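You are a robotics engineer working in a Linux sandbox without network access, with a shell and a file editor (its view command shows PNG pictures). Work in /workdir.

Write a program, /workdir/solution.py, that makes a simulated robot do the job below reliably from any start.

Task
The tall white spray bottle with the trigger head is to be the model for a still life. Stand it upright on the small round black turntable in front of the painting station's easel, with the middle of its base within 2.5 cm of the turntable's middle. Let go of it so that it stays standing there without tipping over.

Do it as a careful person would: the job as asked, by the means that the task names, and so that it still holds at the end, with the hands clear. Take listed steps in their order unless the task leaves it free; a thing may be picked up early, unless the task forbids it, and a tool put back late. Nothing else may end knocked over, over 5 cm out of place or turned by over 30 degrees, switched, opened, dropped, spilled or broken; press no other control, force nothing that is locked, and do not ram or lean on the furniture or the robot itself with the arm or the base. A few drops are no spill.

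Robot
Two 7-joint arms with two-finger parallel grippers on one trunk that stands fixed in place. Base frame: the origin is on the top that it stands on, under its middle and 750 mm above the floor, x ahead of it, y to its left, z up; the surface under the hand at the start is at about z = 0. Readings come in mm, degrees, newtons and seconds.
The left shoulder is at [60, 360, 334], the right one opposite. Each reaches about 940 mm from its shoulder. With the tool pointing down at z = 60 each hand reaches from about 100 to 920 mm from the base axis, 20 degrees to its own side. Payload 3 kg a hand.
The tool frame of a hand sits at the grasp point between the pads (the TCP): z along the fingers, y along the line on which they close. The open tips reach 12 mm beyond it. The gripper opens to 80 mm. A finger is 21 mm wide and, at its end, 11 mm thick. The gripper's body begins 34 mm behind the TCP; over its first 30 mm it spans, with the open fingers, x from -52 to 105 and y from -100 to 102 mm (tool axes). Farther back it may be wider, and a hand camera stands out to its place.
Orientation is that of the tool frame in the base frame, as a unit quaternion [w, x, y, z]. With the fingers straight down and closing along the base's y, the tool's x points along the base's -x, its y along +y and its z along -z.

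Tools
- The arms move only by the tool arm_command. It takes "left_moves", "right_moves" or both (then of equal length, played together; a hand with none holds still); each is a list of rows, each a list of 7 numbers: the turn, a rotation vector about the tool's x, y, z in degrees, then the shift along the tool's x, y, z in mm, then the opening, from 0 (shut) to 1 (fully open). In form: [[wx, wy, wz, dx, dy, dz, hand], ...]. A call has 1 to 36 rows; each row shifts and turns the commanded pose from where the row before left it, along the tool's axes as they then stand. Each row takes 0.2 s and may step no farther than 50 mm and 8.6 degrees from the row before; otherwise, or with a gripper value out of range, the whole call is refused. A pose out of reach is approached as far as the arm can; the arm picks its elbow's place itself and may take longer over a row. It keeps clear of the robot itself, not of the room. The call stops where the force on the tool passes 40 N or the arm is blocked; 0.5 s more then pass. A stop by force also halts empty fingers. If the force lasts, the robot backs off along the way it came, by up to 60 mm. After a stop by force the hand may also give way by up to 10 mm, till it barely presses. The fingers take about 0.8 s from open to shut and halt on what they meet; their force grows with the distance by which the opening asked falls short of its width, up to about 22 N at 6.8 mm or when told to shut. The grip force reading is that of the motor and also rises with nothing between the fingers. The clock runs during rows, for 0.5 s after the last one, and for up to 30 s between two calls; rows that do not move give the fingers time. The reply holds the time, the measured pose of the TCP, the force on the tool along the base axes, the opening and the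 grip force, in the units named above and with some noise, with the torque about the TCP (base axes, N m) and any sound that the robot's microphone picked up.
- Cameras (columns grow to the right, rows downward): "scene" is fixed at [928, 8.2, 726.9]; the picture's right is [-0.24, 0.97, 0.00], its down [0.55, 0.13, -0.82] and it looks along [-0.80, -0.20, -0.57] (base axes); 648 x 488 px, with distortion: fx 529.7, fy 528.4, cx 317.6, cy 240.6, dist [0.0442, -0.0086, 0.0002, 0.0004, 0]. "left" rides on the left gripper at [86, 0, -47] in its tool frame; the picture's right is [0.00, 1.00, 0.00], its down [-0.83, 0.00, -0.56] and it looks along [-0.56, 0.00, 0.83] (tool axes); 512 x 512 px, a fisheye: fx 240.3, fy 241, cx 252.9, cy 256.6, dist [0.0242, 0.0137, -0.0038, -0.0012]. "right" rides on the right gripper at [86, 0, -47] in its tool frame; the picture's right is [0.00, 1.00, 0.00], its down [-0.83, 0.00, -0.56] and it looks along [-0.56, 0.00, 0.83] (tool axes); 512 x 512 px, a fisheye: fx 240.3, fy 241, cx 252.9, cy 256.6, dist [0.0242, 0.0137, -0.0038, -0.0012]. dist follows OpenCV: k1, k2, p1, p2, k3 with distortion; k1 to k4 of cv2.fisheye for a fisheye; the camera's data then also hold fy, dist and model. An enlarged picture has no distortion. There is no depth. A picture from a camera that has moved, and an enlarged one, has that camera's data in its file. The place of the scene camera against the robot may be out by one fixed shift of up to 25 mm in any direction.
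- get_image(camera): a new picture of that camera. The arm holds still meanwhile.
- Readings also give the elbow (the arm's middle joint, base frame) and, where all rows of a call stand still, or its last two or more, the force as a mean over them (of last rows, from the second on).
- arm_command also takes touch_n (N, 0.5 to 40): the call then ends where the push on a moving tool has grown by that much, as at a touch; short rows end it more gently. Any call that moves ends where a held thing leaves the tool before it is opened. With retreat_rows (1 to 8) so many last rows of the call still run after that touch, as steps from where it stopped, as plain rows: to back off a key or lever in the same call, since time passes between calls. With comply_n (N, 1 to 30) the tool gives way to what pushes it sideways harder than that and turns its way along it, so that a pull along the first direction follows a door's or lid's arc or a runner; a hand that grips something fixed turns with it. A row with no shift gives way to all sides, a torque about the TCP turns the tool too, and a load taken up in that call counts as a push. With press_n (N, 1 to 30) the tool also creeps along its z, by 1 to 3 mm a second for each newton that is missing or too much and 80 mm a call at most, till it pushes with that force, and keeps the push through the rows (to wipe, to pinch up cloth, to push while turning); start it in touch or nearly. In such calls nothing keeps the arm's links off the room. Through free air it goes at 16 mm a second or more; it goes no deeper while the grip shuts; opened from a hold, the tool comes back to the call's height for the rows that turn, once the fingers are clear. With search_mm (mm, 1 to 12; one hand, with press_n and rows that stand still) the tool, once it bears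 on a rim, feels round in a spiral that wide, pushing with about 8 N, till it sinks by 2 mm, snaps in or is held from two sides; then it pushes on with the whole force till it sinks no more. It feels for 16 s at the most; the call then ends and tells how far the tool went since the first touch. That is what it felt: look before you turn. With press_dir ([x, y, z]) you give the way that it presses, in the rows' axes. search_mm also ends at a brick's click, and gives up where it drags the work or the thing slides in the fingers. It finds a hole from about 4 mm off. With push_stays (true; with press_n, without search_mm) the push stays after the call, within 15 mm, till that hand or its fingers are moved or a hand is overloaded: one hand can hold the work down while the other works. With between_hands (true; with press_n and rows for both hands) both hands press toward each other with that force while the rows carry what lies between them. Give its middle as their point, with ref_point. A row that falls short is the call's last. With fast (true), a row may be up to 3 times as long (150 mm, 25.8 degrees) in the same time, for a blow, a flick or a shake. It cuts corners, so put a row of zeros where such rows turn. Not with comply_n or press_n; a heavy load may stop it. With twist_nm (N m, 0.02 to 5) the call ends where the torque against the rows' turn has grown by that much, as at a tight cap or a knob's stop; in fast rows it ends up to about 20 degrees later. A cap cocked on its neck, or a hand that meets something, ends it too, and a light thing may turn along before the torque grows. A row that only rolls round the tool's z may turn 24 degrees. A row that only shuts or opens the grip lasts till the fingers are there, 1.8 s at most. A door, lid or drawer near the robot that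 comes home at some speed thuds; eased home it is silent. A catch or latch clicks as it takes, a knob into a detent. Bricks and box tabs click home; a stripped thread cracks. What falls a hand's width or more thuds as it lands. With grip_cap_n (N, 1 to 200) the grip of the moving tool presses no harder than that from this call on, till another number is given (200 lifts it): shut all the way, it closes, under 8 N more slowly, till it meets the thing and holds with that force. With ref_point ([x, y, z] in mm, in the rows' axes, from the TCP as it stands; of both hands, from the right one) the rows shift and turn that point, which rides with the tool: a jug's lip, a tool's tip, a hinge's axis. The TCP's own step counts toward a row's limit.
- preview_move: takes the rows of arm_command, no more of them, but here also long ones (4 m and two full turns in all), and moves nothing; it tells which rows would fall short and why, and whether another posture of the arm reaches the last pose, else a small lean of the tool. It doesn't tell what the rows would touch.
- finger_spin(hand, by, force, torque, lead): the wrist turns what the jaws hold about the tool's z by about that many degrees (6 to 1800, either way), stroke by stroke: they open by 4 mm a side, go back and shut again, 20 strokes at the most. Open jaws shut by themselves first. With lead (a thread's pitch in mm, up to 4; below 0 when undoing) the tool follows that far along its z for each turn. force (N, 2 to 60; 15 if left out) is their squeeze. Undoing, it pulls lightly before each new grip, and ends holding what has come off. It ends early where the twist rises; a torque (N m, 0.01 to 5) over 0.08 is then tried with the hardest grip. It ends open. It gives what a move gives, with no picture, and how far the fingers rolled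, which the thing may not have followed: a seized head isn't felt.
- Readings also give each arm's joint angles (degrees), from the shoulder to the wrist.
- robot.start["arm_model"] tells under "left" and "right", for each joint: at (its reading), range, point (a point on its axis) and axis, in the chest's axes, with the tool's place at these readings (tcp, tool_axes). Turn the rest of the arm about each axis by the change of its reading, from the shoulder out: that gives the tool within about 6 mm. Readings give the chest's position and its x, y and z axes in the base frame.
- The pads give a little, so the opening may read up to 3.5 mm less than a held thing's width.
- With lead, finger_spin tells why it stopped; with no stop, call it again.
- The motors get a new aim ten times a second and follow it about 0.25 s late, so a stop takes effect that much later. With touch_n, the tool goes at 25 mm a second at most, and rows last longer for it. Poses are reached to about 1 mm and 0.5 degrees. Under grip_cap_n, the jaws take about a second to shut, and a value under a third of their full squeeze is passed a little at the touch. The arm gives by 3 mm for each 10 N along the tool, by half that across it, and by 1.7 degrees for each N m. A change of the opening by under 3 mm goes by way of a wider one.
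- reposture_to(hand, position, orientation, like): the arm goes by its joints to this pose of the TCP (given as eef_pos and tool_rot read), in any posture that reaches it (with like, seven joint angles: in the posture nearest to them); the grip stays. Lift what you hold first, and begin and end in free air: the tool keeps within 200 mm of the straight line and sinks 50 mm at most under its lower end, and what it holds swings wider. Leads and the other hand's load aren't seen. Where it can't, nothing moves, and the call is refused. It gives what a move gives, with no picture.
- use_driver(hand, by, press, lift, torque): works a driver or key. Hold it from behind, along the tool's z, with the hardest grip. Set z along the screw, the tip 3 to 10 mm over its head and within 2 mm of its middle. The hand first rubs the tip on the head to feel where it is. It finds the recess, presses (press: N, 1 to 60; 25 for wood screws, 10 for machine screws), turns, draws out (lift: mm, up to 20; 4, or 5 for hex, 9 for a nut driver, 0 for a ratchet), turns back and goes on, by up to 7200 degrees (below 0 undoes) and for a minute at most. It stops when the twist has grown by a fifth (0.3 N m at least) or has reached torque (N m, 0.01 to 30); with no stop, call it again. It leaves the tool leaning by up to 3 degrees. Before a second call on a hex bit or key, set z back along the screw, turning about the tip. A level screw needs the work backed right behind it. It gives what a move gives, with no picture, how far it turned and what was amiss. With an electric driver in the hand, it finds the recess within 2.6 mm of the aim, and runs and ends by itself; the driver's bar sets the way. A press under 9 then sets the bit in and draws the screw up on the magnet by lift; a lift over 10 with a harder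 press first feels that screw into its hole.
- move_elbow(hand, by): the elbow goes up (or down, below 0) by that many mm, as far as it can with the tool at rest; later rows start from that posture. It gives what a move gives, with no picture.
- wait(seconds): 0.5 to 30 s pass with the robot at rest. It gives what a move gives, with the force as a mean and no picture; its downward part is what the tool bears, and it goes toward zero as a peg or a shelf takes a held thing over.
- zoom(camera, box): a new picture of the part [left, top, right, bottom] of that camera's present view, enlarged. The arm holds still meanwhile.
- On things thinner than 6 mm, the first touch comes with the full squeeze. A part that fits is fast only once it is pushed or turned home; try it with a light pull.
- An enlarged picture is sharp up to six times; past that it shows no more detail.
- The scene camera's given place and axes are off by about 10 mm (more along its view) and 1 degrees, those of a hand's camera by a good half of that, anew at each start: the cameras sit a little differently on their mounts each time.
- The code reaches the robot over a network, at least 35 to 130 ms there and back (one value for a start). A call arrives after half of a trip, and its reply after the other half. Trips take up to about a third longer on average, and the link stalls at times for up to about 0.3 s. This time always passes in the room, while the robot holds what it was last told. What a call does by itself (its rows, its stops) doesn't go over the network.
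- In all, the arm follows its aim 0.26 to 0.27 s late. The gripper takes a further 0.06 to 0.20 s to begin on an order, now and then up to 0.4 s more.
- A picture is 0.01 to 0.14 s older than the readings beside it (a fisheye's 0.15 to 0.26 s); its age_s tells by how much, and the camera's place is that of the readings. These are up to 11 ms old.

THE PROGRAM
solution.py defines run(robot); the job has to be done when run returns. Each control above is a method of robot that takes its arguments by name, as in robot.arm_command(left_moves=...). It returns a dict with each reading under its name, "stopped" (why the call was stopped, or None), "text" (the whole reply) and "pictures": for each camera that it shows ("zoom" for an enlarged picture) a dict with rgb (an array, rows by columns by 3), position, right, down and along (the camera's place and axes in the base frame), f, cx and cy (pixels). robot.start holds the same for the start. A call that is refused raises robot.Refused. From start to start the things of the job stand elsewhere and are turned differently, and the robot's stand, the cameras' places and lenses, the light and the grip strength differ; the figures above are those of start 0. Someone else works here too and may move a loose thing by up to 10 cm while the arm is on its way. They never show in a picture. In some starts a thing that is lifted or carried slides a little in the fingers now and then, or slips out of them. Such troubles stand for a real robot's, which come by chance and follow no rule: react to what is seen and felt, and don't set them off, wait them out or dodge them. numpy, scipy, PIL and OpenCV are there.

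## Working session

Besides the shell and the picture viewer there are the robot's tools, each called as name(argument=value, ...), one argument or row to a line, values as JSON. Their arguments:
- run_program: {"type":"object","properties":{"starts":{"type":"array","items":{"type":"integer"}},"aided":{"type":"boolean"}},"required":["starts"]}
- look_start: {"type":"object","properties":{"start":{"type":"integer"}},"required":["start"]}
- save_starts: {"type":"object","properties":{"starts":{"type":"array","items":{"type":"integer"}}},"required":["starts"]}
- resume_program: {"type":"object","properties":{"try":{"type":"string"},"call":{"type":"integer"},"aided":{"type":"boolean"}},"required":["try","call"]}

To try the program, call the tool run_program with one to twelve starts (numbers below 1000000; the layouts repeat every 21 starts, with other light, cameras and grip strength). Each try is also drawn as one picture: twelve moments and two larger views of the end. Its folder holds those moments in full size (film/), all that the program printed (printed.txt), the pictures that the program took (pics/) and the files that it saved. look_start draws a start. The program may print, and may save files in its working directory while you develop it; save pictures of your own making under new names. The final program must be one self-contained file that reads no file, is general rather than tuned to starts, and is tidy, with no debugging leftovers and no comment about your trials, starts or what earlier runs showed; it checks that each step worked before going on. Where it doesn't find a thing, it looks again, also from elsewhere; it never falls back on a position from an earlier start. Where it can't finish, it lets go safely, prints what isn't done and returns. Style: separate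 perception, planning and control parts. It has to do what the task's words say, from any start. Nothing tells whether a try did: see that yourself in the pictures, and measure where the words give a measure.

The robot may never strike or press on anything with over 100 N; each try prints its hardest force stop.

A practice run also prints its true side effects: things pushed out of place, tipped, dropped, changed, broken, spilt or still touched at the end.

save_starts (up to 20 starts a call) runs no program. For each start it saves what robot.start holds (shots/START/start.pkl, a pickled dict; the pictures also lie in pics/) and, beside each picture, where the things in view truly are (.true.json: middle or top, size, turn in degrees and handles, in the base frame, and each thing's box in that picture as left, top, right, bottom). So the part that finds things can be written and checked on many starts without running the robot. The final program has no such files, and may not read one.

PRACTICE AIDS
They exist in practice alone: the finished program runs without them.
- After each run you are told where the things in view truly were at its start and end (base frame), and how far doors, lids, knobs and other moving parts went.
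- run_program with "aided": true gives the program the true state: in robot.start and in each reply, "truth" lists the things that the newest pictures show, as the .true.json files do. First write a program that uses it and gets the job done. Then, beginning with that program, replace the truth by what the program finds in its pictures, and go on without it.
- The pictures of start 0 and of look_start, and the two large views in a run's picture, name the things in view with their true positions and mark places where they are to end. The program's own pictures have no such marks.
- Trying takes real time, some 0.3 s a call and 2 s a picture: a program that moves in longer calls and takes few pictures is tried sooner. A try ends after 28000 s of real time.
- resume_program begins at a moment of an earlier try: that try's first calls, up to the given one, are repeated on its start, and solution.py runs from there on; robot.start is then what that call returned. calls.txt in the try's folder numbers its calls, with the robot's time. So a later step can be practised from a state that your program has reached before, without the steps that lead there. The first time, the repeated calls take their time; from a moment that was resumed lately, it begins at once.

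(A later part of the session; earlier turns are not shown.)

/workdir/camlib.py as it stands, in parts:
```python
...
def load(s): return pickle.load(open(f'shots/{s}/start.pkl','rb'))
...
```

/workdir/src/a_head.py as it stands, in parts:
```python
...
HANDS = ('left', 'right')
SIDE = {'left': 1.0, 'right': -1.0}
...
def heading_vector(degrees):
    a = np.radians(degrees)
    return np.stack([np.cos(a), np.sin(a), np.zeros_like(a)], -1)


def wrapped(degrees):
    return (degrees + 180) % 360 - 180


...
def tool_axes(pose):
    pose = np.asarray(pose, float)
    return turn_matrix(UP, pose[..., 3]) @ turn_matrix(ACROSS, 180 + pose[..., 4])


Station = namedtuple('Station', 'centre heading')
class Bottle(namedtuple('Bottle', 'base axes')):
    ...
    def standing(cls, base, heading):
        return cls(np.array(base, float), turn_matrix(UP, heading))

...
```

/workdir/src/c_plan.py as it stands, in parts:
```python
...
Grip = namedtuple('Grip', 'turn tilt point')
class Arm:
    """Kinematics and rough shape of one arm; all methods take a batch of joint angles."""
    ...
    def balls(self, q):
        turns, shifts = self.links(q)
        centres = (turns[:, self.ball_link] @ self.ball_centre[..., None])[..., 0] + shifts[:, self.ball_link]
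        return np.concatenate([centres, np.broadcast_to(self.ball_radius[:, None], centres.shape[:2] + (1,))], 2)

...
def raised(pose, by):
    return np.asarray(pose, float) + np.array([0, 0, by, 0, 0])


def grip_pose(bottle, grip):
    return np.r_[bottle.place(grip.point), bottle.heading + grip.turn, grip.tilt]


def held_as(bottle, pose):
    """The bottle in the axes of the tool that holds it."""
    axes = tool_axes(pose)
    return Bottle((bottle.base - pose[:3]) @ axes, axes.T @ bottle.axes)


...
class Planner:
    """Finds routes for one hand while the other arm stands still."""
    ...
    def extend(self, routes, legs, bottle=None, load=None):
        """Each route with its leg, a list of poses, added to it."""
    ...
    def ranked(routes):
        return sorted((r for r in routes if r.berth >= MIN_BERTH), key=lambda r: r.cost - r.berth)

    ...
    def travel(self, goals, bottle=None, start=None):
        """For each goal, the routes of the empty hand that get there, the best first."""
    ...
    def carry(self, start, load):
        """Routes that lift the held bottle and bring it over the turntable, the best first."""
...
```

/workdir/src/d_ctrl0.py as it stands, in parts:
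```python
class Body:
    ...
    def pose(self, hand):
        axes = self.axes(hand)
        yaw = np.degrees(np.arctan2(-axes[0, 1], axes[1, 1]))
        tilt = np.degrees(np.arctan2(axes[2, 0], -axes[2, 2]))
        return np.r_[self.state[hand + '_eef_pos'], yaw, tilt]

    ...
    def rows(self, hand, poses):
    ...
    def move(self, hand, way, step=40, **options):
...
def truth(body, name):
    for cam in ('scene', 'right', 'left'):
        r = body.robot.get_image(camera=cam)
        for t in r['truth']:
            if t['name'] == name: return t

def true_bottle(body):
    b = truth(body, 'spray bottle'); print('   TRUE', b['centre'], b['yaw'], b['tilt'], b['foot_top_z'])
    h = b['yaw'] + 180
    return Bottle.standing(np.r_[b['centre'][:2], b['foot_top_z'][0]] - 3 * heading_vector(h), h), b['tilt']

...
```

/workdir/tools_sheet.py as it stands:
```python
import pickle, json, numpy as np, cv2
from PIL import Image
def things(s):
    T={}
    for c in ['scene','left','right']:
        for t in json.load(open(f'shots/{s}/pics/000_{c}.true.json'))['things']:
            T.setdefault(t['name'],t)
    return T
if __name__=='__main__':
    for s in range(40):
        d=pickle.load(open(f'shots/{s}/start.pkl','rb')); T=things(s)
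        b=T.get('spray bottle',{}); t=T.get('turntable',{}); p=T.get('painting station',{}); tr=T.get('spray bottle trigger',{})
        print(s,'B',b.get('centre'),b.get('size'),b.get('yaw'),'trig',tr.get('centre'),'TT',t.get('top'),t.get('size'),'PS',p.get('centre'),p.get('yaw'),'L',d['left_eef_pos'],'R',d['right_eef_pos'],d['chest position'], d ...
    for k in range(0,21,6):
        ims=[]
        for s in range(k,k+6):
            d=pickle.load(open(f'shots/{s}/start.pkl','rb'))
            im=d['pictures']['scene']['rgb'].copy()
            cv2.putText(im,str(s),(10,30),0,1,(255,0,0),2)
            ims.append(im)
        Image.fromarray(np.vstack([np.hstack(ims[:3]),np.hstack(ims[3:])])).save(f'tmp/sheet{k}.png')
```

```bash
cd /workdir; for s in 1 3 16; do echo == $s; grep -v -E '^(left_|right_|chest|clock|left j|right j)' runs/008_start$s/printed.txt | cut -c1-220; done; cat runs/008_start3/calls.txt | cut -c1-200
```

```text
== 1
2.2 l [523. -79. 521.  -0.   0.] [-1.1, -0.4, -0.7] [-0.01, 0.03, 0.03] 80.2  
4.5 r [ 335. -446.  520.   -0.    0.] [-0.4, 0.2, 0.2] [-0.01, 0.01, 0.03] 80.0  
8.1 r [ 398. -257.  521.   -1.   39.] [-7.0, -9.2, 1.8] [0.76, -0.59, -0.23] 80.0  
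11.2 l [399. 258. 525.  -1.  39.] [0.4, -0.1, -1.0] [0.05, -0.01, 0.04] 80.2  
   TRUE [13.0, -149.0, 135.0] -90.0 0 [0.0, 270.0]
15.6 l [421. 541. 478. -80.   0.] [0.0, -0.3, -0.1] [0.0, 0.03, 0.02] 80.2  
Grip(turn=0, tilt=24, point=array([  4.,   0., 258.]))
27.6 r [  15. -152.  324.   90.   24.] [-0.6, -0.7, 0.7] [0.01, 0.0, -0.02] 80.0  
   TRUE [13.0, -149.0, 135.0] -90.0 0 [0.0, 270.0]
29.9 r [  12. -146.  258.   90.   24.] [-0.8, 0.1, 0.2] [-0.01, 0.0, 0.02] 80.0  
   TRUE [13.0, -149.0, 135.0] -90.0 0 [0.0, 270.0]
35.6 r [  13. -148.  361.   90.   24.] [-0.1, -0.1, 0.0] [-0.04, 0.01, -0.02] 0.2 stopped in row 9 (right hand): the held thing left the tool; the commanded pose is now the measured one 
   TRUE [14.0, -147.0, 135.0] -91.0 0 [0.0, 270.0]
stopped in row 9 (right hand): the held thing left the tool; the commanded pose is now the measured one
41.6 r [  12. -148.  432.   90.   24.] [-0.3, 0.3, 0.0] [-0.02, -0.02, 0.0] 79.5  
   TRUE [14.0, -147.0, 135.0] -91.0 0 [0.0, 270.0]
Grip(turn=0, tilt=24, point=array([  4.,   0., 258.]))
51.8 r [  15. -145.  323.   89.   24.] [-0.3, 0.6, 0.0] [0.03, 0.0, -0.02] 79.5  
   TRUE [14.0, -147.0, 135.0] -91.0 0 [0.0, 270.0]
54.1 r [  14. -147.  255.   89.   24.] [-0.5, -0.2, -0.2] [-0.01, 0.0, -0.02] 79.5  
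   TRUE [14.0, -147.0, 135.0] -91.0 0 [0.0, 270.0]
63.0 r [ 285. -103.  362.  147.   24.] [0.2, 0.1, 0.1] [0.04, 0.0, -0.02] 0.0 stopped in row 26 (right hand): the held thing left the tool; the commanded pose is now the measured one ['heard: thud']
   TRUE [216.0, -116.0, 135.0] -47.0 0 [0.0, 270.0]
heard: thud
stopped in row 26 (right hand): the held thing left the tool; the commanded pose is now the measured one
69.2 r [ 285. -103.  431.  147.   24.] [-0.3, 0.1, -0.2] [0.0, 0.01, 0.01] 80.2  
   TRUE [216.0, -116.0, 135.0] -47.0 0 [0.0, 270.0]
Grip(turn=0, tilt=14, point=array([  2.,   0., 256.]))
87.8 r [ 215. -117.  321.  133.   14.] [-0.1, -0.5, -0.3] [0.01, 0.0, 0.01] 80.2  
   TRUE [216.0, -116.0, 135.0] -47.0 0 [0.0, 270.0]
90.1 r [ 219. -117.  257.  133.   14.] [-0.2, -1.3, 0.2] [0.01, -0.04, 0.01] 80.2  
   TRUE [216.0, -116.0, 135.0] -47.0 0 [0.0, 270.0]
98.9 r [ 435.  -80.  362. -177.   14.] [0.0, -0.2, -7.5] [-0.03, 0.03, 0.01] 23.7  
   TRUE [433.0, -80.0, 231.0] 3.0 0 [96.0, 366.0]
101.5 r [ 435.  -79.  331. -177.   14.] [-0.6, 0.2, -6.2] [0.0, -0.01, -0.05] 23.7 stopped in row 9 (right hand): the force on the tool changed by as much as was asked; the commanded pose now lies on the row's line, as f
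105.1 r [ 436.  -80.  400. -177.   14.] [-0.8, 0.8, -0.7] [0.02, 0.04, -0.02] 80.1  
   TRUE [434.0, -79.0, 200.0] 3.0 0 [65.0, 335.0]
== 3
1.9 l [323. 457. 521.  -0.   0.] [0.7, 0.2, 0.5] [0.01, 0.0, 0.0] 80.0  
4.0 r [556.  82. 520.  -0.   0.] [-0.5, 0.0, -1.1] [0.0, -0.02, 0.0] 80.1  
7.9 l [398. 260. 520.  -0.  40.] [0.2, 0.1, 0.1] [-0.01, 0.02, 0.0] 80.0  
11.2 r [ 397. -259.  519.   -0.   40.] [0.1, 0.2, 0.2] [0.01, 0.0, -0.01] 80.1  
   TRUE [35.0, 143.0, 135.0] -90.0 0 [0.0, 270.0]
15.5 r [ 421. -538.  480.   80.    0.] [0.5, 0.0, -0.7] [-0.02, 0.0, 0.0] 80.1  
Grip(turn=180, tilt=30, point=array([  0.,   0., 254.]))
27.6 l [ 37. 140. 318. -90.  30.] [0.1, -0.7, 1.6] [0.03, -0.01, 0.01] 80.0  
   TRUE [35.0, 143.0, 135.0] -90.0 0 [0.0, 270.0]
29.8 l [ 33. 140. 254. -90.  30.] [-0.1, 0.1, 0.3] [-0.01, 0.0, 0.02] 80.0  
   TRUE [35.0, 143.0, 135.0] -90.0 0 [0.0, 270.0]
35.3 l [ 33. 140. 350. -90.  30.] [-0.5, -0.1, 0.9] [0.02, 0.02, -0.01] 0.0 stopped in row 8 (left hand): the held thing left the tool; the commanded pose is now the measured one 
   TRUE [32.0, 143.0, 135.0] -90.0 0 [0.0, 270.0]
stopped in row 8 (left hand): the held thing left the tool; the commanded pose is now the measured one
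41.1 l [ 33. 140. 420. -90.  30.] [-0.1, -0.4, 0.1] [-0.04, -0.06, -0.01] 80.0  
   TRUE [32.0, 143.0, 135.0] -90.0 0 [0.0, 270.0]
Grip(turn=180, tilt=30, point=array([  0.,   0., 254.]))
51.0 l [ 33. 141. 320. -90.  30.] [0.2, -0.2, 0.8] [0.03, 0.02, -0.01] 80.0  
   TRUE [32.0, 143.0, 135.0] -90.0 0 [0.0, 270.0]
53.2 l [ 32. 139. 252. -90.  30.] [-0.3, -0.2, 0.0] [-0.02, 0.04, -0.02] 80.0  
   TRUE [32.0, 143.0, 135.0] -90.0 0 [0.0, 270.0]
58.9 l [ 75. 149. 358. -95.  30.] [-0.8, 0.4, -0.7] [-0.03, 0.02, -0.02] 0.2 stopped in row 12 (left hand): the held thing left the tool; the commanded pose is now the measured one 
   TRUE [210.0, 215.0, 29.0] -45.0 91 [-9.0, 68.0]
stopped in row 12 (left hand): the held thing left the tool; the commanded pose is now the measured one
64.6 l [ 76. 148. 428. -95.  30.] [0.0, -0.7, 0.3] [0.0, 0.02, 0.02] 79.8  
   TRUE [208.0, 217.0, 28.0] -45.0 91 [-5.0, 60.0]
== 16
2.0 l [586. 329. 520.  -0.   0.] [0.8, -0.2, 0.4] [0.0, -0.04, -0.01] 79.6  
4.3 r [ 509. -192.  520.   -0.    0.] [-0.9, -0.5, 0.5] [0.0, 0.03, -0.01] 80.0  
6.8 l [400. 260. 520.  -0.  40.] [0.6, -0.4, 0.6] [-0.03, 0.01, 0.01] 79.6  
9.4 r [ 400. -260.  521.   -0.   40.] [0.4, 0.5, 0.0] [0.0, -0.03, 0.02] 80.0  
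   TRUE [110.0, -88.0, 135.0] -90.0 0 [0.0, 270.0]
13.7 l [419. 541. 481. -80.  -0.] [-0.6, 0.1, 0.2] [0.02, 0.0, 0.0] 79.6  
Grip(turn=0, tilt=14, point=array([  2.,   0., 256.]))
29.5 r [108. -91. 322.  90.  14.] [0.5, 0.0, 1.3] [0.02, -0.01, -0.02] 80.0  
   TRUE [110.0, -88.0, 135.0] -90.0 0 [0.0, 270.0]
31.7 r [110. -89. 256.  90.  14.] [-0.4, 0.3, 0.7] [-0.01, 0.0, -0.01] 80.0  
   TRUE [110.0, -88.0, 135.0] -90.0 0 [0.0, 270.0]
38.4 r [152. -61. 361. 102.  14.] [-0.8, -0.7, -0.7] [0.0, 0.01, -0.03] 0.0 stopped in row 13 (right hand): the held thing left the tool; the commanded pose is now the measured one ['heard: thud']
   TRUE [110.0, -86.0, 135.0] -90.0 0 [0.0, 270.0]
heard: thud
stopped in row 13 (right hand): the held thing left the tool; the commanded pose is now the measured one
44.2 r [152. -62. 431. 101.  14.] [-0.9, 0.9, -0.4] [0.0, -0.03, -0.03] 79.8  
   TRUE [110.0, -86.0, 135.0] -90.0 0 [0.0, 270.0]
Grip(turn=0, tilt=14, point=array([  2.,   0., 256.]))
57.6 r [110. -87. 322.  91.  14.] [-0.7, 0.3, 0.6] [-0.03, -0.02, -0.01] 79.8  
   TRUE [110.0, -86.0, 135.0] -90.0 0 [0.0, 270.0]
59.9 r [110. -87. 256.  90.  14.] [-0.5, 0.2, -0.1] [-0.01, 0.01, 0.0] 79.8  
   TRUE [110.0, -86.0, 135.0] -90.0 0 [0.0, 270.0]
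71.1 r [436. 117. 360. 180.  14.] [-0.5, 0.5, -8.3] [-0.01, 0.02, 0.05] 23.8  
   TRUE [435.0, 117.0, 239.0] 0.0 0 [104.0, 375.0]
73.9 r [436. 117. 327. 179.  14.] [-0.8, -0.1, -4.8] [-0.03, -0.02, 0.03] 23.8 stopped in row 9 (right hand): the force on the tool changed by as much as was asked; the commanded pose now lies on the row's line, as far a
77.2 r [435. 116. 398. 179.  14.] [0.2, -0.2, -0.7] [-0.02, 0.02, 0.03] 79.9  
   TRUE [433.0, 118.0, 200.0] 0.0 0 [65.0, 335.0]
1 0.1 s preview_move
2 1.9 s arm_command
3 2.0 s preview_move
4 4.0 s arm_command
5 4.1 s preview_move
6 7.9 s arm_command
7 8.0 s preview_move
8 11.2 s arm_command
9 11.3 s get_image
10 11.4 s get_image
11 11.5 s get_image
12 11.6 s preview_move
13 15.5 s arm_command
14 23.4 s preview_move
15 27.6 s arm_command
16 27.7 s get_image
17 27.8 s preview_move
18 29.8 s arm_command
19 29.9 s get_image
20 31.3 s arm_command
21 33.2 s preview_move
22 35.3 s arm_command
23 35.4 s get_image
24 37.5 s wait
25 39.1 s arm_command
26 39.1 s preview_move
27 41.1 s arm_command
28 41.2 s get_image
29 48.8 s preview_move
30 51.0 s arm_command
31 51.1 s get_image
32 51.2 s preview_move
33 53.2 s arm_command
34 53.2 s get_image
35 54.6 s arm_command
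36 56.1 s preview_move
37 58.9 s arm_command
38 58.9 s get_image
39 61.1 s wait
40 62.5 s arm_command
41 62.6 s preview_move
42 64.6 s arm_command
43 64.7 s get_image
```

View /workdir/runs/008_start3/film.png

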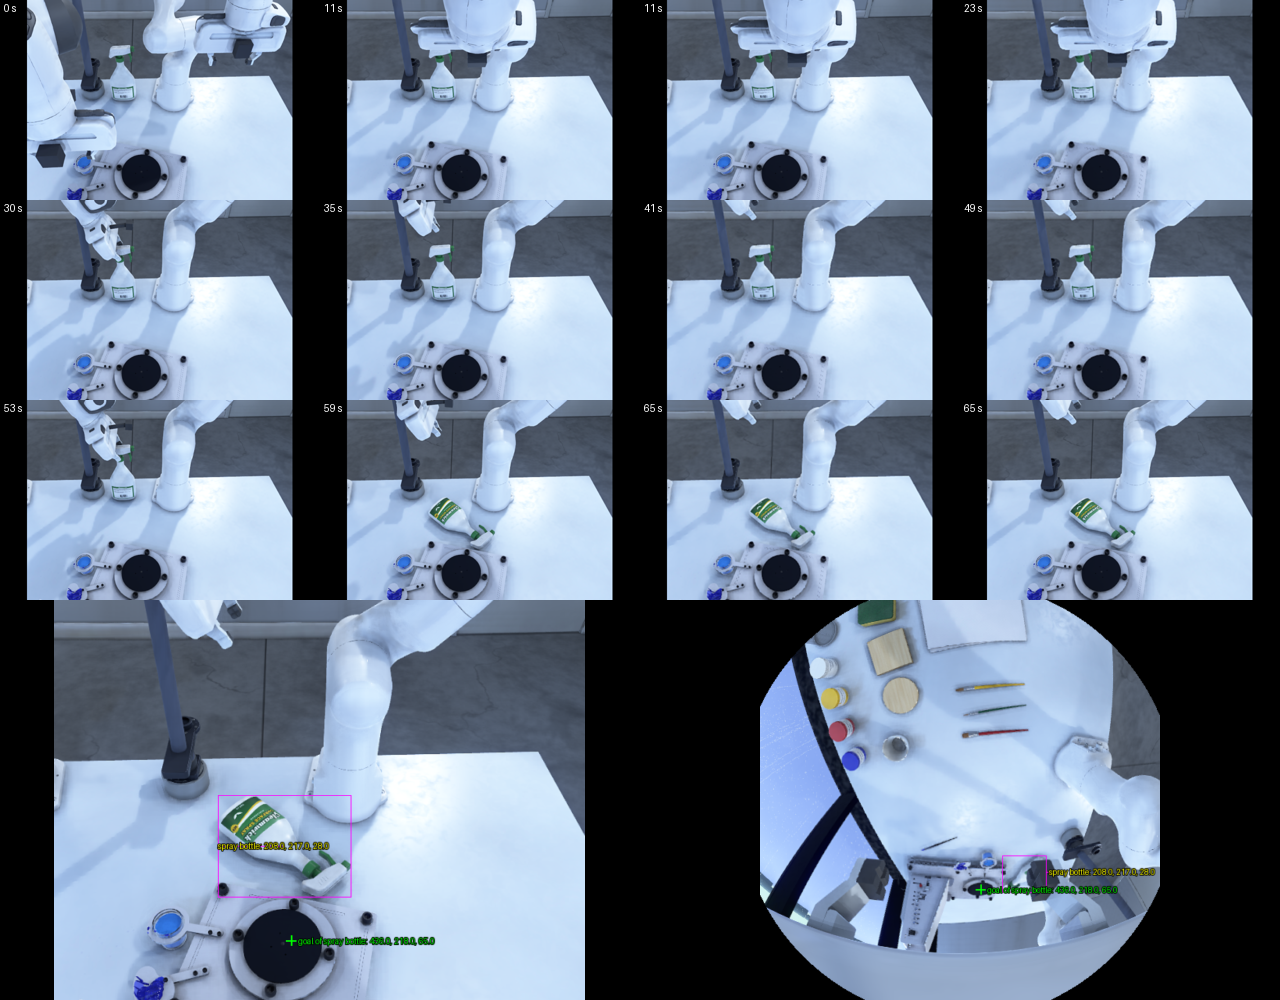

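```bash
cd /workdir; cat > src/probe_lift.py <<'E'
def run(robot):
    np.set_printoptions(suppress=True, linewidth=200)
    body = Body(robot)
    hand = min(HANDS, key=lambda h: body.state[h + '_grip_width'])
    print(hand, body.state[hand + '_grip_width'], body.state[hand + '_gripper_force'])
    body.opening[hand] = 0.0
    p = body.pose(hand)
    for k in range(14):
        q = raised(p, 8)
        s = body.state = robot.arm_command(**{hand + '_moves': body.rows(hand, [q])})
        p = q
        b = truth(body, 'spray bottle')
        print(s['clock'], s[hand + '_eef_pos'], s[hand + '_force'], s[hand + '_grip_width'], s[hand + '_gripper_force'], b['centre'], b['tilt'], s['stopped'])
E
cat src/a_head.py src/c_plan.py src/d_ctrl0.py src/probe_lift.py > solution.py
```

```text
(no output)
```

resume_program(
  try="008_start3",
  call=20,
  aided=true,
)

```text
start 3: the program ran to its end; ended at 45 s after 28 calls; force stops 0; side effects: none; picture: runs/009_start3/film.png
truly, at the start (base frame, mm): spray bottle middle [35.0, 143.0, 135.0], turned -90.0 degrees; turntable top [436.0, 218.0, 65.0], turned -90.0 degrees; canvas panel middle [627.0, 171.0, 220.0], turned -105.0 degrees; painting station middle [544.0, 142.0, 182.0], turned -105.0 degrees; black turntable middle [436.0, 218.0, 63.0], turned to -0.0 degrees (shut 0.0, open 360.0); rinse glass middle [385.0, 26.0, 29.0], turned -105.0 degrees; paint brush middle [577.0, -77.0, 3.0], turned 18.0 degrees; spray bottle trigger middle [35.0, 180.0, 225.0], turned to -0.0 degrees (shut 0.0, open 20.0)
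truly, at the end (base frame, mm): spray bottle middle [33.0, 144.0, 135.0], turned -90.0 degrees; turntable top [436.0, 218.0, 65.0], turned -90.0 degrees; spray bottle trigger middle [33.0, 181.0, 225.0], turned to -0.0 degrees (shut 0.0, open 20.0)
truly, parts that move: black turntable turns from 0 (shut) to 360 (open) degrees: -0 at the start, -0 to -0 on the way, -0 at the end; spray bottle trigger turns from 0 (shut) to 20 (open) degrees: -0 at the start, -0 to -0 on the way, -0 at the end
left 23.7 25.2
32.2 [32.4, 140.2, 262.6] [-0.6, -0.1, -0.8] 26.3 0.2 [30.0, 143.0, 135.0] 1 None
33.1 [34.5, 139.7, 269.0] [0.1, 0.0, -7.5] 23.7 25.2 [34.0, 143.0, 141.0] 0 None
34.0 [33.4, 140.7, 277.9] [0.2, -0.5, -8.3] 23.7 25.3 [33.0, 144.0, 150.0] 0 None
34.9 [33.5, 139.2, 284.6] [0.2, 0.4, -7.7] 23.7 24.9 [34.0, 144.0, 157.0] 1 None
35.8 [33.8, 140.8, 294.1] [0.1, 0.1, -8.0] 23.7 24.8 [32.0, 144.0, 166.0] 1 None
36.7 [33.4, 140.3, 301.4] [-0.6, 0.5, -8.0] 23.7 25.2 [33.0, 143.0, 174.0] 0 None
37.9 [33.2, 140.3, 310.1] [0.3, -0.3, -7.1] 23.7 25.5 [33.0, 144.0, 182.0] 0 None
38.8 [33.9, 140.3, 316.3] [0.0, -0.8, -8.0] 23.7 25.1 [33.0, 144.0, 189.0] 0 None
39.7 [33.6, 139.6, 325.5] [0.5, -0.1, -1.1] 14.7 0.0 [33.0, 144.0, 135.0] 0 None
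40.8 [33.4, 140.6, 330.4] [0.2, -0.4, -0.9] 0.1 18.1 [33.0, 144.0, 135.0] 0 stopped in row 1 (left hand): the held thing left the tool; the commanded pose is now the measured one
41.7 [33.5, 140.5, 341.6] [0.3, -0.1, -0.3] 0.1 18.4 [33.0, 144.0, 135.0] 0 None
42.6 [33.3, 140.2, 348.9] [-0.2, 0.2, 0.2] 0.1 18.0 [33.0, 144.0, 135.0] 0 None
43.5 [34.8, 140.3, 357.8] [0.1, 0.3, 0.6] 0.1 18.2 [33.0, 144.0, 135.0] 0 None
44.4 [33.5, 139.9, 365.6] [0.5, 0.2, -0.3] 0.1 18.1 [33.0, 144.0, 135.0] 0 None
```

resume_program(
  try="008_start1",
  call=20,
  aided=true,
)

```text
start 1: the program ran to its end; ended at 45 s after 28 calls; force stops 0; side effects: none; picture: runs/010_start1/film.png
truly, at the start (base frame, mm): spray bottle middle [13.0, -149.0, 135.0], turned -90.0 degrees; turntable top [436.0, -82.0, 65.0], turned -90.0 degrees; canvas panel middle [627.0, -129.0, 220.0], turned -105.0 degrees; black selector knob middle [694.0, -239.0, 320.0], turned to 160.0 degrees (shut 0.0, open 280.0); painting station middle [544.0, -158.0, 182.0], turned -105.0 degrees; white jog knob middle [655.0, -225.0, 118.0], turned to -0.0 degrees (shut -90.0, open 90.0); black turntable middle [436.0, -82.0, 63.0], turned to -0.0 degrees (shut 0.0, open 360.0); rinse glass middle [385.0, -274.0, 29.0], turned -105.0 degrees; paint brush middle [577.0, -377.0, 3.0], turned 18.0 degrees
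truly, at the end (base frame, mm): spray bottle middle [6.0, -151.0, 135.0], turned -91.0 degrees; turntable top [436.0, -82.0, 65.0], turned -90.0 degrees; spray bottle trigger middle [7.0, -114.0, 225.0], turned to -0.0 degrees (shut 0.0, open 20.0)
truly, parts that move: black selector knob turns from 0 (shut) to 280 (open) degrees: 160 at the start, 160 to 160 on the way, 160 at the end; white jog knob turns from -90 (shut) to 90 (open) degrees: -0 at the start, -0 to -0 on the way, -0 at the end; black turntable turns from 0 (shut) to 360 (open) degrees: -0 at the start, -0 to -0 on the way, -0 at the end; spray bottle trigger turns from 0 (shut) to 20 (open) degrees: -0 at the start, -0 to -0 on the way, -0 at the end
right 24.2 38.8
32.2 [12.3, -146.8, 262.1] [0.1, 0.5, -8.3] 24.2 38.9 [13.0, -150.0, 140.0] 1 None
33.2 [11.8, -145.6, 275.8] [0.6, 0.1, -8.3] 24.2 39.3 [12.0, -149.0, 153.0] 0 None
34.2 [11.7, -145.7, 284.0] [-1.6, -0.4, 2.8] 18.4 0.0 [12.0, -151.0, 136.0] 2 None
35.3 [11.5, -146.1, 285.3] [0.0, 0.1, 0.1] 0.0 30.6 [7.0, -151.0, 135.0] 0 stopped in row 1 (right hand): the held thing left the tool; the commanded pose is now the measured one
36.3 [12.9, -146.7, 297.6] [-0.2, 0.9, 0.6] 0.0 30.6 [7.0, -151.0, 135.0] 0 None
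37.3 [12.0, -146.2, 306.4] [0.3, 0.3, 0.0] 0.0 30.7 [6.0, -151.0, 135.0] 0 None
38.3 [11.3, -145.4, 312.1] [-0.1, 0.1, -0.1] 0.0 30.0 [6.0, -151.0, 135.0] 0 None
39.3 [11.2, -146.2, 321.9] [0.3, -0.4, 0.6] 0.0 30.1 [6.0, -151.0, 135.0] 0 None
40.3 [12.9, -146.5, 328.0] [-1.0, 0.4, 0.5] 0.0 30.3 [6.0, -151.0, 135.0] 0 None
41.2 [11.3, -146.2, 338.8] [0.9, 0.0, 0.3] 0.0 29.7 [6.0, -151.0, 135.0] 0 None
42.2 [11.8, -145.1, 344.7] [0.0, -0.4, -0.3] 0.0 30.2 [6.0, -151.0, 135.0] 0 None
43.2 [13.1, -146.1, 354.2] [0.6, -0.5, 0.0] 0.0 29.7 [6.0, -151.0, 135.0] 0 None
44.2 [12.1, -145.7, 362.2] [-0.4, -0.3, -0.6] 0.0 30.5 [6.0, -151.0, 135.0] 0 None
45.1 [12.6, -146.9, 370.2] [0.5, -0.2, -0.6] 0.0 30.1 [6.0, -151.0, 135.0] 0 None
```

```bash
cd /workdir; cat > neck_feas.py <<'E'
import sys,time
exec(open('src/a_head.py').read()+open('src/c_plan.py').read())
from camlib import load
from tools_sheet import things
np.set_printoptions(precision=0,suppress=True,linewidth=200)
def planner(st,h,station,q,p,qo):
    o='left' if h=='right' else 'right'
    return Planner(Arm(st,h),q,p,Arm(st,o).balls(np.array([qo]))[0],station)
for s in map(int,sys.argv[1:]):
    st=load(s); T=things(s); b=T['spray bottle']; hd=b['yaw']+180
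    bottle=Bottle.standing(np.r_[b['centre'][:2],0]-3*heading_vector(hd),hd)
    station=Station(np.array(T['turntable']['top']),T['painting station']['yaw']+90)
    park={};sur={}
    for h in HANDS:
        pl=Planner(Arm(st,h),st[h+'_joint angles'],np.r_[st[h+'_eef_pos'],0,0],np.array([[0,0,5000.,1]]),None)
        r=pl.extend([pl.here],[[np.r_[st[h+'_eef_pos'][:2],520,0,0],[400,230*SIDE[h],520,0,40]]])[0]; sur[h]=r
        park[h]=pl.extend([r],[[[420,540*SIDE[h],480,-80*SIDE[h],0]]])[0]
    for h in HANDS:
        o='left' if h=='right' else 'right'; t=time.time()
        pl=planner(st,h,station,sur[h].joints,sur[h].poses[-1],park[o].joints)
        choices=[Grip(turn,tilt,np.array([0,0,194.])) for turn in (90,-90) for tilt in (-60,-75,-90,90,80)]
        poses=[grip_pose(bottle,g) for g in choices]
        pre=[np.r_[p[:3]-70*tool_axes(p)[:,2],p[3:]] for p in poses]
        out=[]
        for g,p,routes in zip(choices,poses,pl.travel(pre,bottle)):
            downs=pl.ranked(pl.extend(routes,[[np.r_[p[:3],r.poses[-1][3:]]] for r in routes]))
            if downs:
                c=pl.carry(downs[0],held_as(bottle,downs[0].poses[-1]))
                out.append((g.turn,g.tilt,round(downs[0].berth),round(c[0].berth) if c else None))
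        print(s,b['centre'][:2],h,round(time.time()-t,1),out)
E
(python neck_feas.py 0 1 2 3 4 5 6 7 8 9 10 > tmp/nf1.txt & python neck_feas.py 11 12 13 14 15 16 17 18 19 20 > tmp/nf2.txt; wait); cat tmp/nf1.txt tmp/nf2.txt
```

```text
0 [332.0, -429.0] left 6.4 [(90, -60, 30, 30), (90, -75, 30, 30), (90, -90, 30, 30), (-90, 90, 30, 30), (-90, 80, 30, 30)]
0 [332.0, -429.0] right 9.0 [(90, -60, 28, 28), (90, -75, 26, 26), (90, -90, 27, 24), (90, 90, 21, None), (90, 80, 9, None), (-90, 90, 30, 30), (-90, 80, 30, 30)]
1 [13.0, -149.0] left 1.2 [(-90, 90, 24, None), (-90, 80, 23, None)]
1 [13.0, -149.0] right 5.4 [(90, -75, 8, 3), (90, -90, 30, 11), (90, 90, 8, None), (90, 80, 15, None), (-90, 90, 30, None), (-90, 80, 19, None)]
2 [186.0, -259.0] left 6.0 [(90, -60, 30, 21), (90, -75, 30, 21), (90, -90, 30, 21), (-90, 90, 30, 21), (-90, 80, 30, 21)]
2 [186.0, -259.0] right 5.6 [(90, -60, 29, 21), (90, -75, 30, None), (90, -90, 30, 5), (-90, 90, 30, 21), (-90, 80, 30, 21)]
3 [35.0, 143.0] left 6.5 [(90, -60, 3, 3), (90, -75, 24, 20), (90, -90, 30, 27), (90, 90, 13, None), (90, 80, 14, None), (-90, 90, 30, 4), (-90, 80, 30, None)]
3 [35.0, 143.0] right 2.0 [(90, -60, 17, None), (90, -75, 30, None), (90, -90, 23, None), (-90, 90, 30, None), (-90, 80, 30, None)]
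4 [-14.0, -183.0] left 0.7 []
4 [-14.0, -183.0] right 2.9 [(90, 90, 3, None), (90, 80, 11, None), (-90, -75, 5, None), (-90, -90, 5, None), (-90, 90, 4, None)]
5 [214.0, 130.0] left 5.9 [(90, -60, 27, 27), (90, -75, 29, 29), (90, -90, 7, 7), (-90, 90, 15, 15), (-90, 80, 20, 20)]
5 [214.0, 130.0] right 5.8 [(90, -60, 30, 30), (90, -75, 29, 29), (90, -90, 7, 7), (-90, 90, 15, 15), (-90, 80, 20, 20)]
6 [213.0, -240.0] left 6.0 [(90, -60, 30, 30), (90, -75, 30, 30), (90, -90, 30, 30), (-90, 90, 30, 30), (-90, 80, 30, 30)]
6 [213.0, -240.0] right 5.5 [(90, -60, 27, 27), (90, -75, 30, 30), (90, -90, 30, 30), (-90, 90, 30, 30), (-90, 80, 30, 30)]
7 [108.0, -57.0] left 7.2 [(90, -60, 30, 13), (90, -75, 30, 13), (90, -90, 30, 13), (-90, 90, 30, 13), (-90, 80, 30, 13)]
7 [108.0, -57.0] right 6.7 [(90, -60, 30, 13), (90, -75, 30, 13), (90, -90, 30, 13), (-90, 90, 30, 13), (-90, 80, 30, 13)]
8 [144.0, -27.0] left 6.4 [(90, -60, 30, 30), (90, -75, 30, 30), (90, -90, 30, 30), (-90, 90, 30, 30), (-90, 80, 30, 30)]
8 [144.0, -27.0] right 5.7 [(90, -60, 30, 30), (90, -75, 30, 30), (90, -90, 30, 30), (-90, 90, 30, 30), (-90, 80, 30, 30)]
9 [57.0, -149.0] left 1.8 [(90, -60, 26, None), (90, -75, 30, None), (90, -90, 30, None), (-90, 90, 30, None), (-90, 80, 30, None)]
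9 [57.0, -149.0] right 7.7 [(90, -60, 4, 4), (90, -75, 28, 24), (90, -90, 30, 30), (90, 90, 7, None), (90, 80, 13, None), (-90, 90, 30, 14), (-90, 80, 30, 13)]
10 [102.0, -56.0] left 6.9 [(90, -60, 30, 9), (90, -75, 30, 9), (90, -90, 30, 9), (-90, 90, 30, 9), (-90, 80, 30, 9)]
10 [102.0, -56.0] right 6.6 [(90, -60, 30, 9), (90, -75, 30, 9), (90, -90, 30, 9), (-90, 90, 30, 9), (-90, 80, 30, 9)]
11 [-19.0, -190.0] left 0.8 []
11 [-19.0, -190.0] right 1.7 [(90, 80, 5, None)]
12 [172.0, -138.0] left 7.1 [(90, -60, 30, 30), (90, -75, 30, 30), (90, -90, 30, 30), (-90, 90, 30, 30), (-90, 80, 30, 30)]
12 [172.0, -138.0] right 7.0 [(90, -60, 30, 30), (90, -75, 30, 30), (90, -90, 30, 30), (-90, 90, 30, 30), (-90, 80, 30, 30)]
13 [83.0, -177.0] left 1.9 [(90, -60, 20, None), (90, -75, 25, None), (90, -90, 22, None), (-90, 90, 22, None), (-90, 80, 25, None)]
13 [83.0, -177.0] right 6.5 [(90, -60, 5, 5), (90, -75, 30, 28), (90, -90, 22, 20), (-90, 90, 22, 4), (-90, 80, 30, 6)]
14 [-109.0, -79.0] left 0.7 []
14 [-109.0, -79.0] right 1.0 []
15 [41.0, -183.0] left 0.8 []
15 [41.0, -183.0] right 2.5 [(90, -90, 14, 13), (-90, 90, 14, None), (-90, 80, 13, None)]
16 [110.0, -88.0] left 8.1 [(90, -60, 30, 28), (90, -75, 30, 28), (90, -90, 30, 28), (-90, 90, 30, 28), (-90, 80, 30, 28)]
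16 [110.0, -88.0] right 6.3 [(90, -60, 27, 27), (90, -75, 30, 28), (90, -90, 30, 28), (-90, 90, 30, 28), (-90, 80, 30, 28)]
17 [131.0, -33.0] left 5.9 [(90, -60, 30, 30), (90, -75, 30, 30), (90, -90, 18, 18), (-90, 90, 18, 18), (-90, 80, 25, 25)]
17 [131.0, -33.0] right 5.5 [(90, -60, 30, 30), (90, -75, 30, 30), (90, -90, 18, None), (-90, 90, 18, 18), (-90, 80, 25, 25)]
18 [109.0, -43.0] left 7.2 [(90, -60, 30, 14), (90, -75, 30, 14), (90, -90, 30, 14), (-90, 90, 30, 14), (-90, 80, 30, 14)]
18 [109.0, -43.0] right 7.1 [(90, -60, 30, 14), (90, -75, 30, 14), (90, -90, 30, 14), (-90, 90, 30, 14), (-90, 80, 30, 14)]
19 [247.0, -320.0] left 0.7 []
19 [247.0, -320.0] right 7.2 [(90, -60, 28, 28), (90, -75, 30, 30), (90, -90, 30, 30), (-90, 90, 30, 30), (-90, 80, 30, 30)]
20 [170.0, 11.0] left 6.1 [(90, -60, 30, 30), (90, -75, 30, 30), (90, -90, 17, 17), (-90, 90, 30, 30), (-90, 80, 30, 30)]
20 [170.0, 11.0] right 6.2 [(90, -60, 30, 30), (90, -75, 30, 30), (90, -90, 17, 17), (-90, 90, 30, 30), (-90, 80, 30, 30)]
```

```bash
cd /workdir; cat > src/probe_neck.py <<'E'
def run(robot):
    np.set_printoptions(suppress=True, linewidth=200)
    body = Body(robot)
    for h in HANDS:
        p = body.pose(h)
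        body.move(h, [p, np.r_[p[:2], 520, 0, 0]])
    for h in sorted(HANDS, key=lambda h: -SIDE[h] * body.pose(h)[1]):
        body.move(h, [body.pose(h), [420, 540 * SIDE[h], 480, -80 * SIDE[h], 0]])
    bottle, _ = true_bottle(body)
    T = {t['name']: t for t in robot.start['truth']}
    station = Station(np.array(T['turntable']['top']), T['canvas panel']['yaw'] + 90)
    hand = 'right' if bottle.base[1] < 60 else 'left'
    pl = body.planner(hand, station)
    g = Grip(90, -90, np.array([0, 0, 194.]))
    p = grip_pose(bottle, g)
    pre = np.r_[p[:3] - 70 * tool_axes(p)[:, 2], p[3:]]
    route = pl.travel([pre], bottle)[0][0]
    body.opening[hand] = 0.55
    body.move(hand, route.poses)
    body.move(hand, [body.pose(hand), np.r_[pre[:3], body.pose(hand)[3:]]])
    robot.get_image(camera=hand)
    c = body.pose(hand)
    body.move(hand, [c, np.r_[p[:3], c[3] + wrapped(p[3] - c[3]), p[4]]], 12)
    robot.get_image(camera=hand); robot.get_image(camera='scene')
    body.opening[hand] = 0.0
    body.state = robot.arm_command(**{hand + '_moves': [[0] * 6 + [0.0]]})
    robot.get_image(camera=hand)
    load = held_as(bottle, body.pose(hand))
    pl = body.planner(hand, station)
    route = pl.carry(pl.here, load)[0]
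    for a, b in zip(route.poses, route.poses[1:]):
        n = int(np.ceil(np.linalg.norm((b - a)[:3]) / 60))
        for k in range(n):
            c = body.pose(hand); t = a + (b - a) * (k + 1) / n; c[3] = t[3] + wrapped(c[3] - t[3])
            ok = body.move(hand, [c, t], 15)
            true_bottle(body)
            if not ok: return
    p = body.pose(hand)
    body.move(hand, [p, raised(p, -60)], 5, touch_n=6)
    body.opening[hand] = 0.55
    body.state = robot.arm_command(**{hand + '_moves': [[0] * 6 + [0.55]]})
    p = body.pose(hand)
    body.move(hand, [p, np.r_[p[:3] - 70 * tool_axes(p)[:, 2], p[3:]]], 15)
    true_bottle(body)
E
cat src/a_head.py src/c_plan.py src/d_ctrl0.py src/probe_neck.py > solution.py
```

```text
(no output)
```

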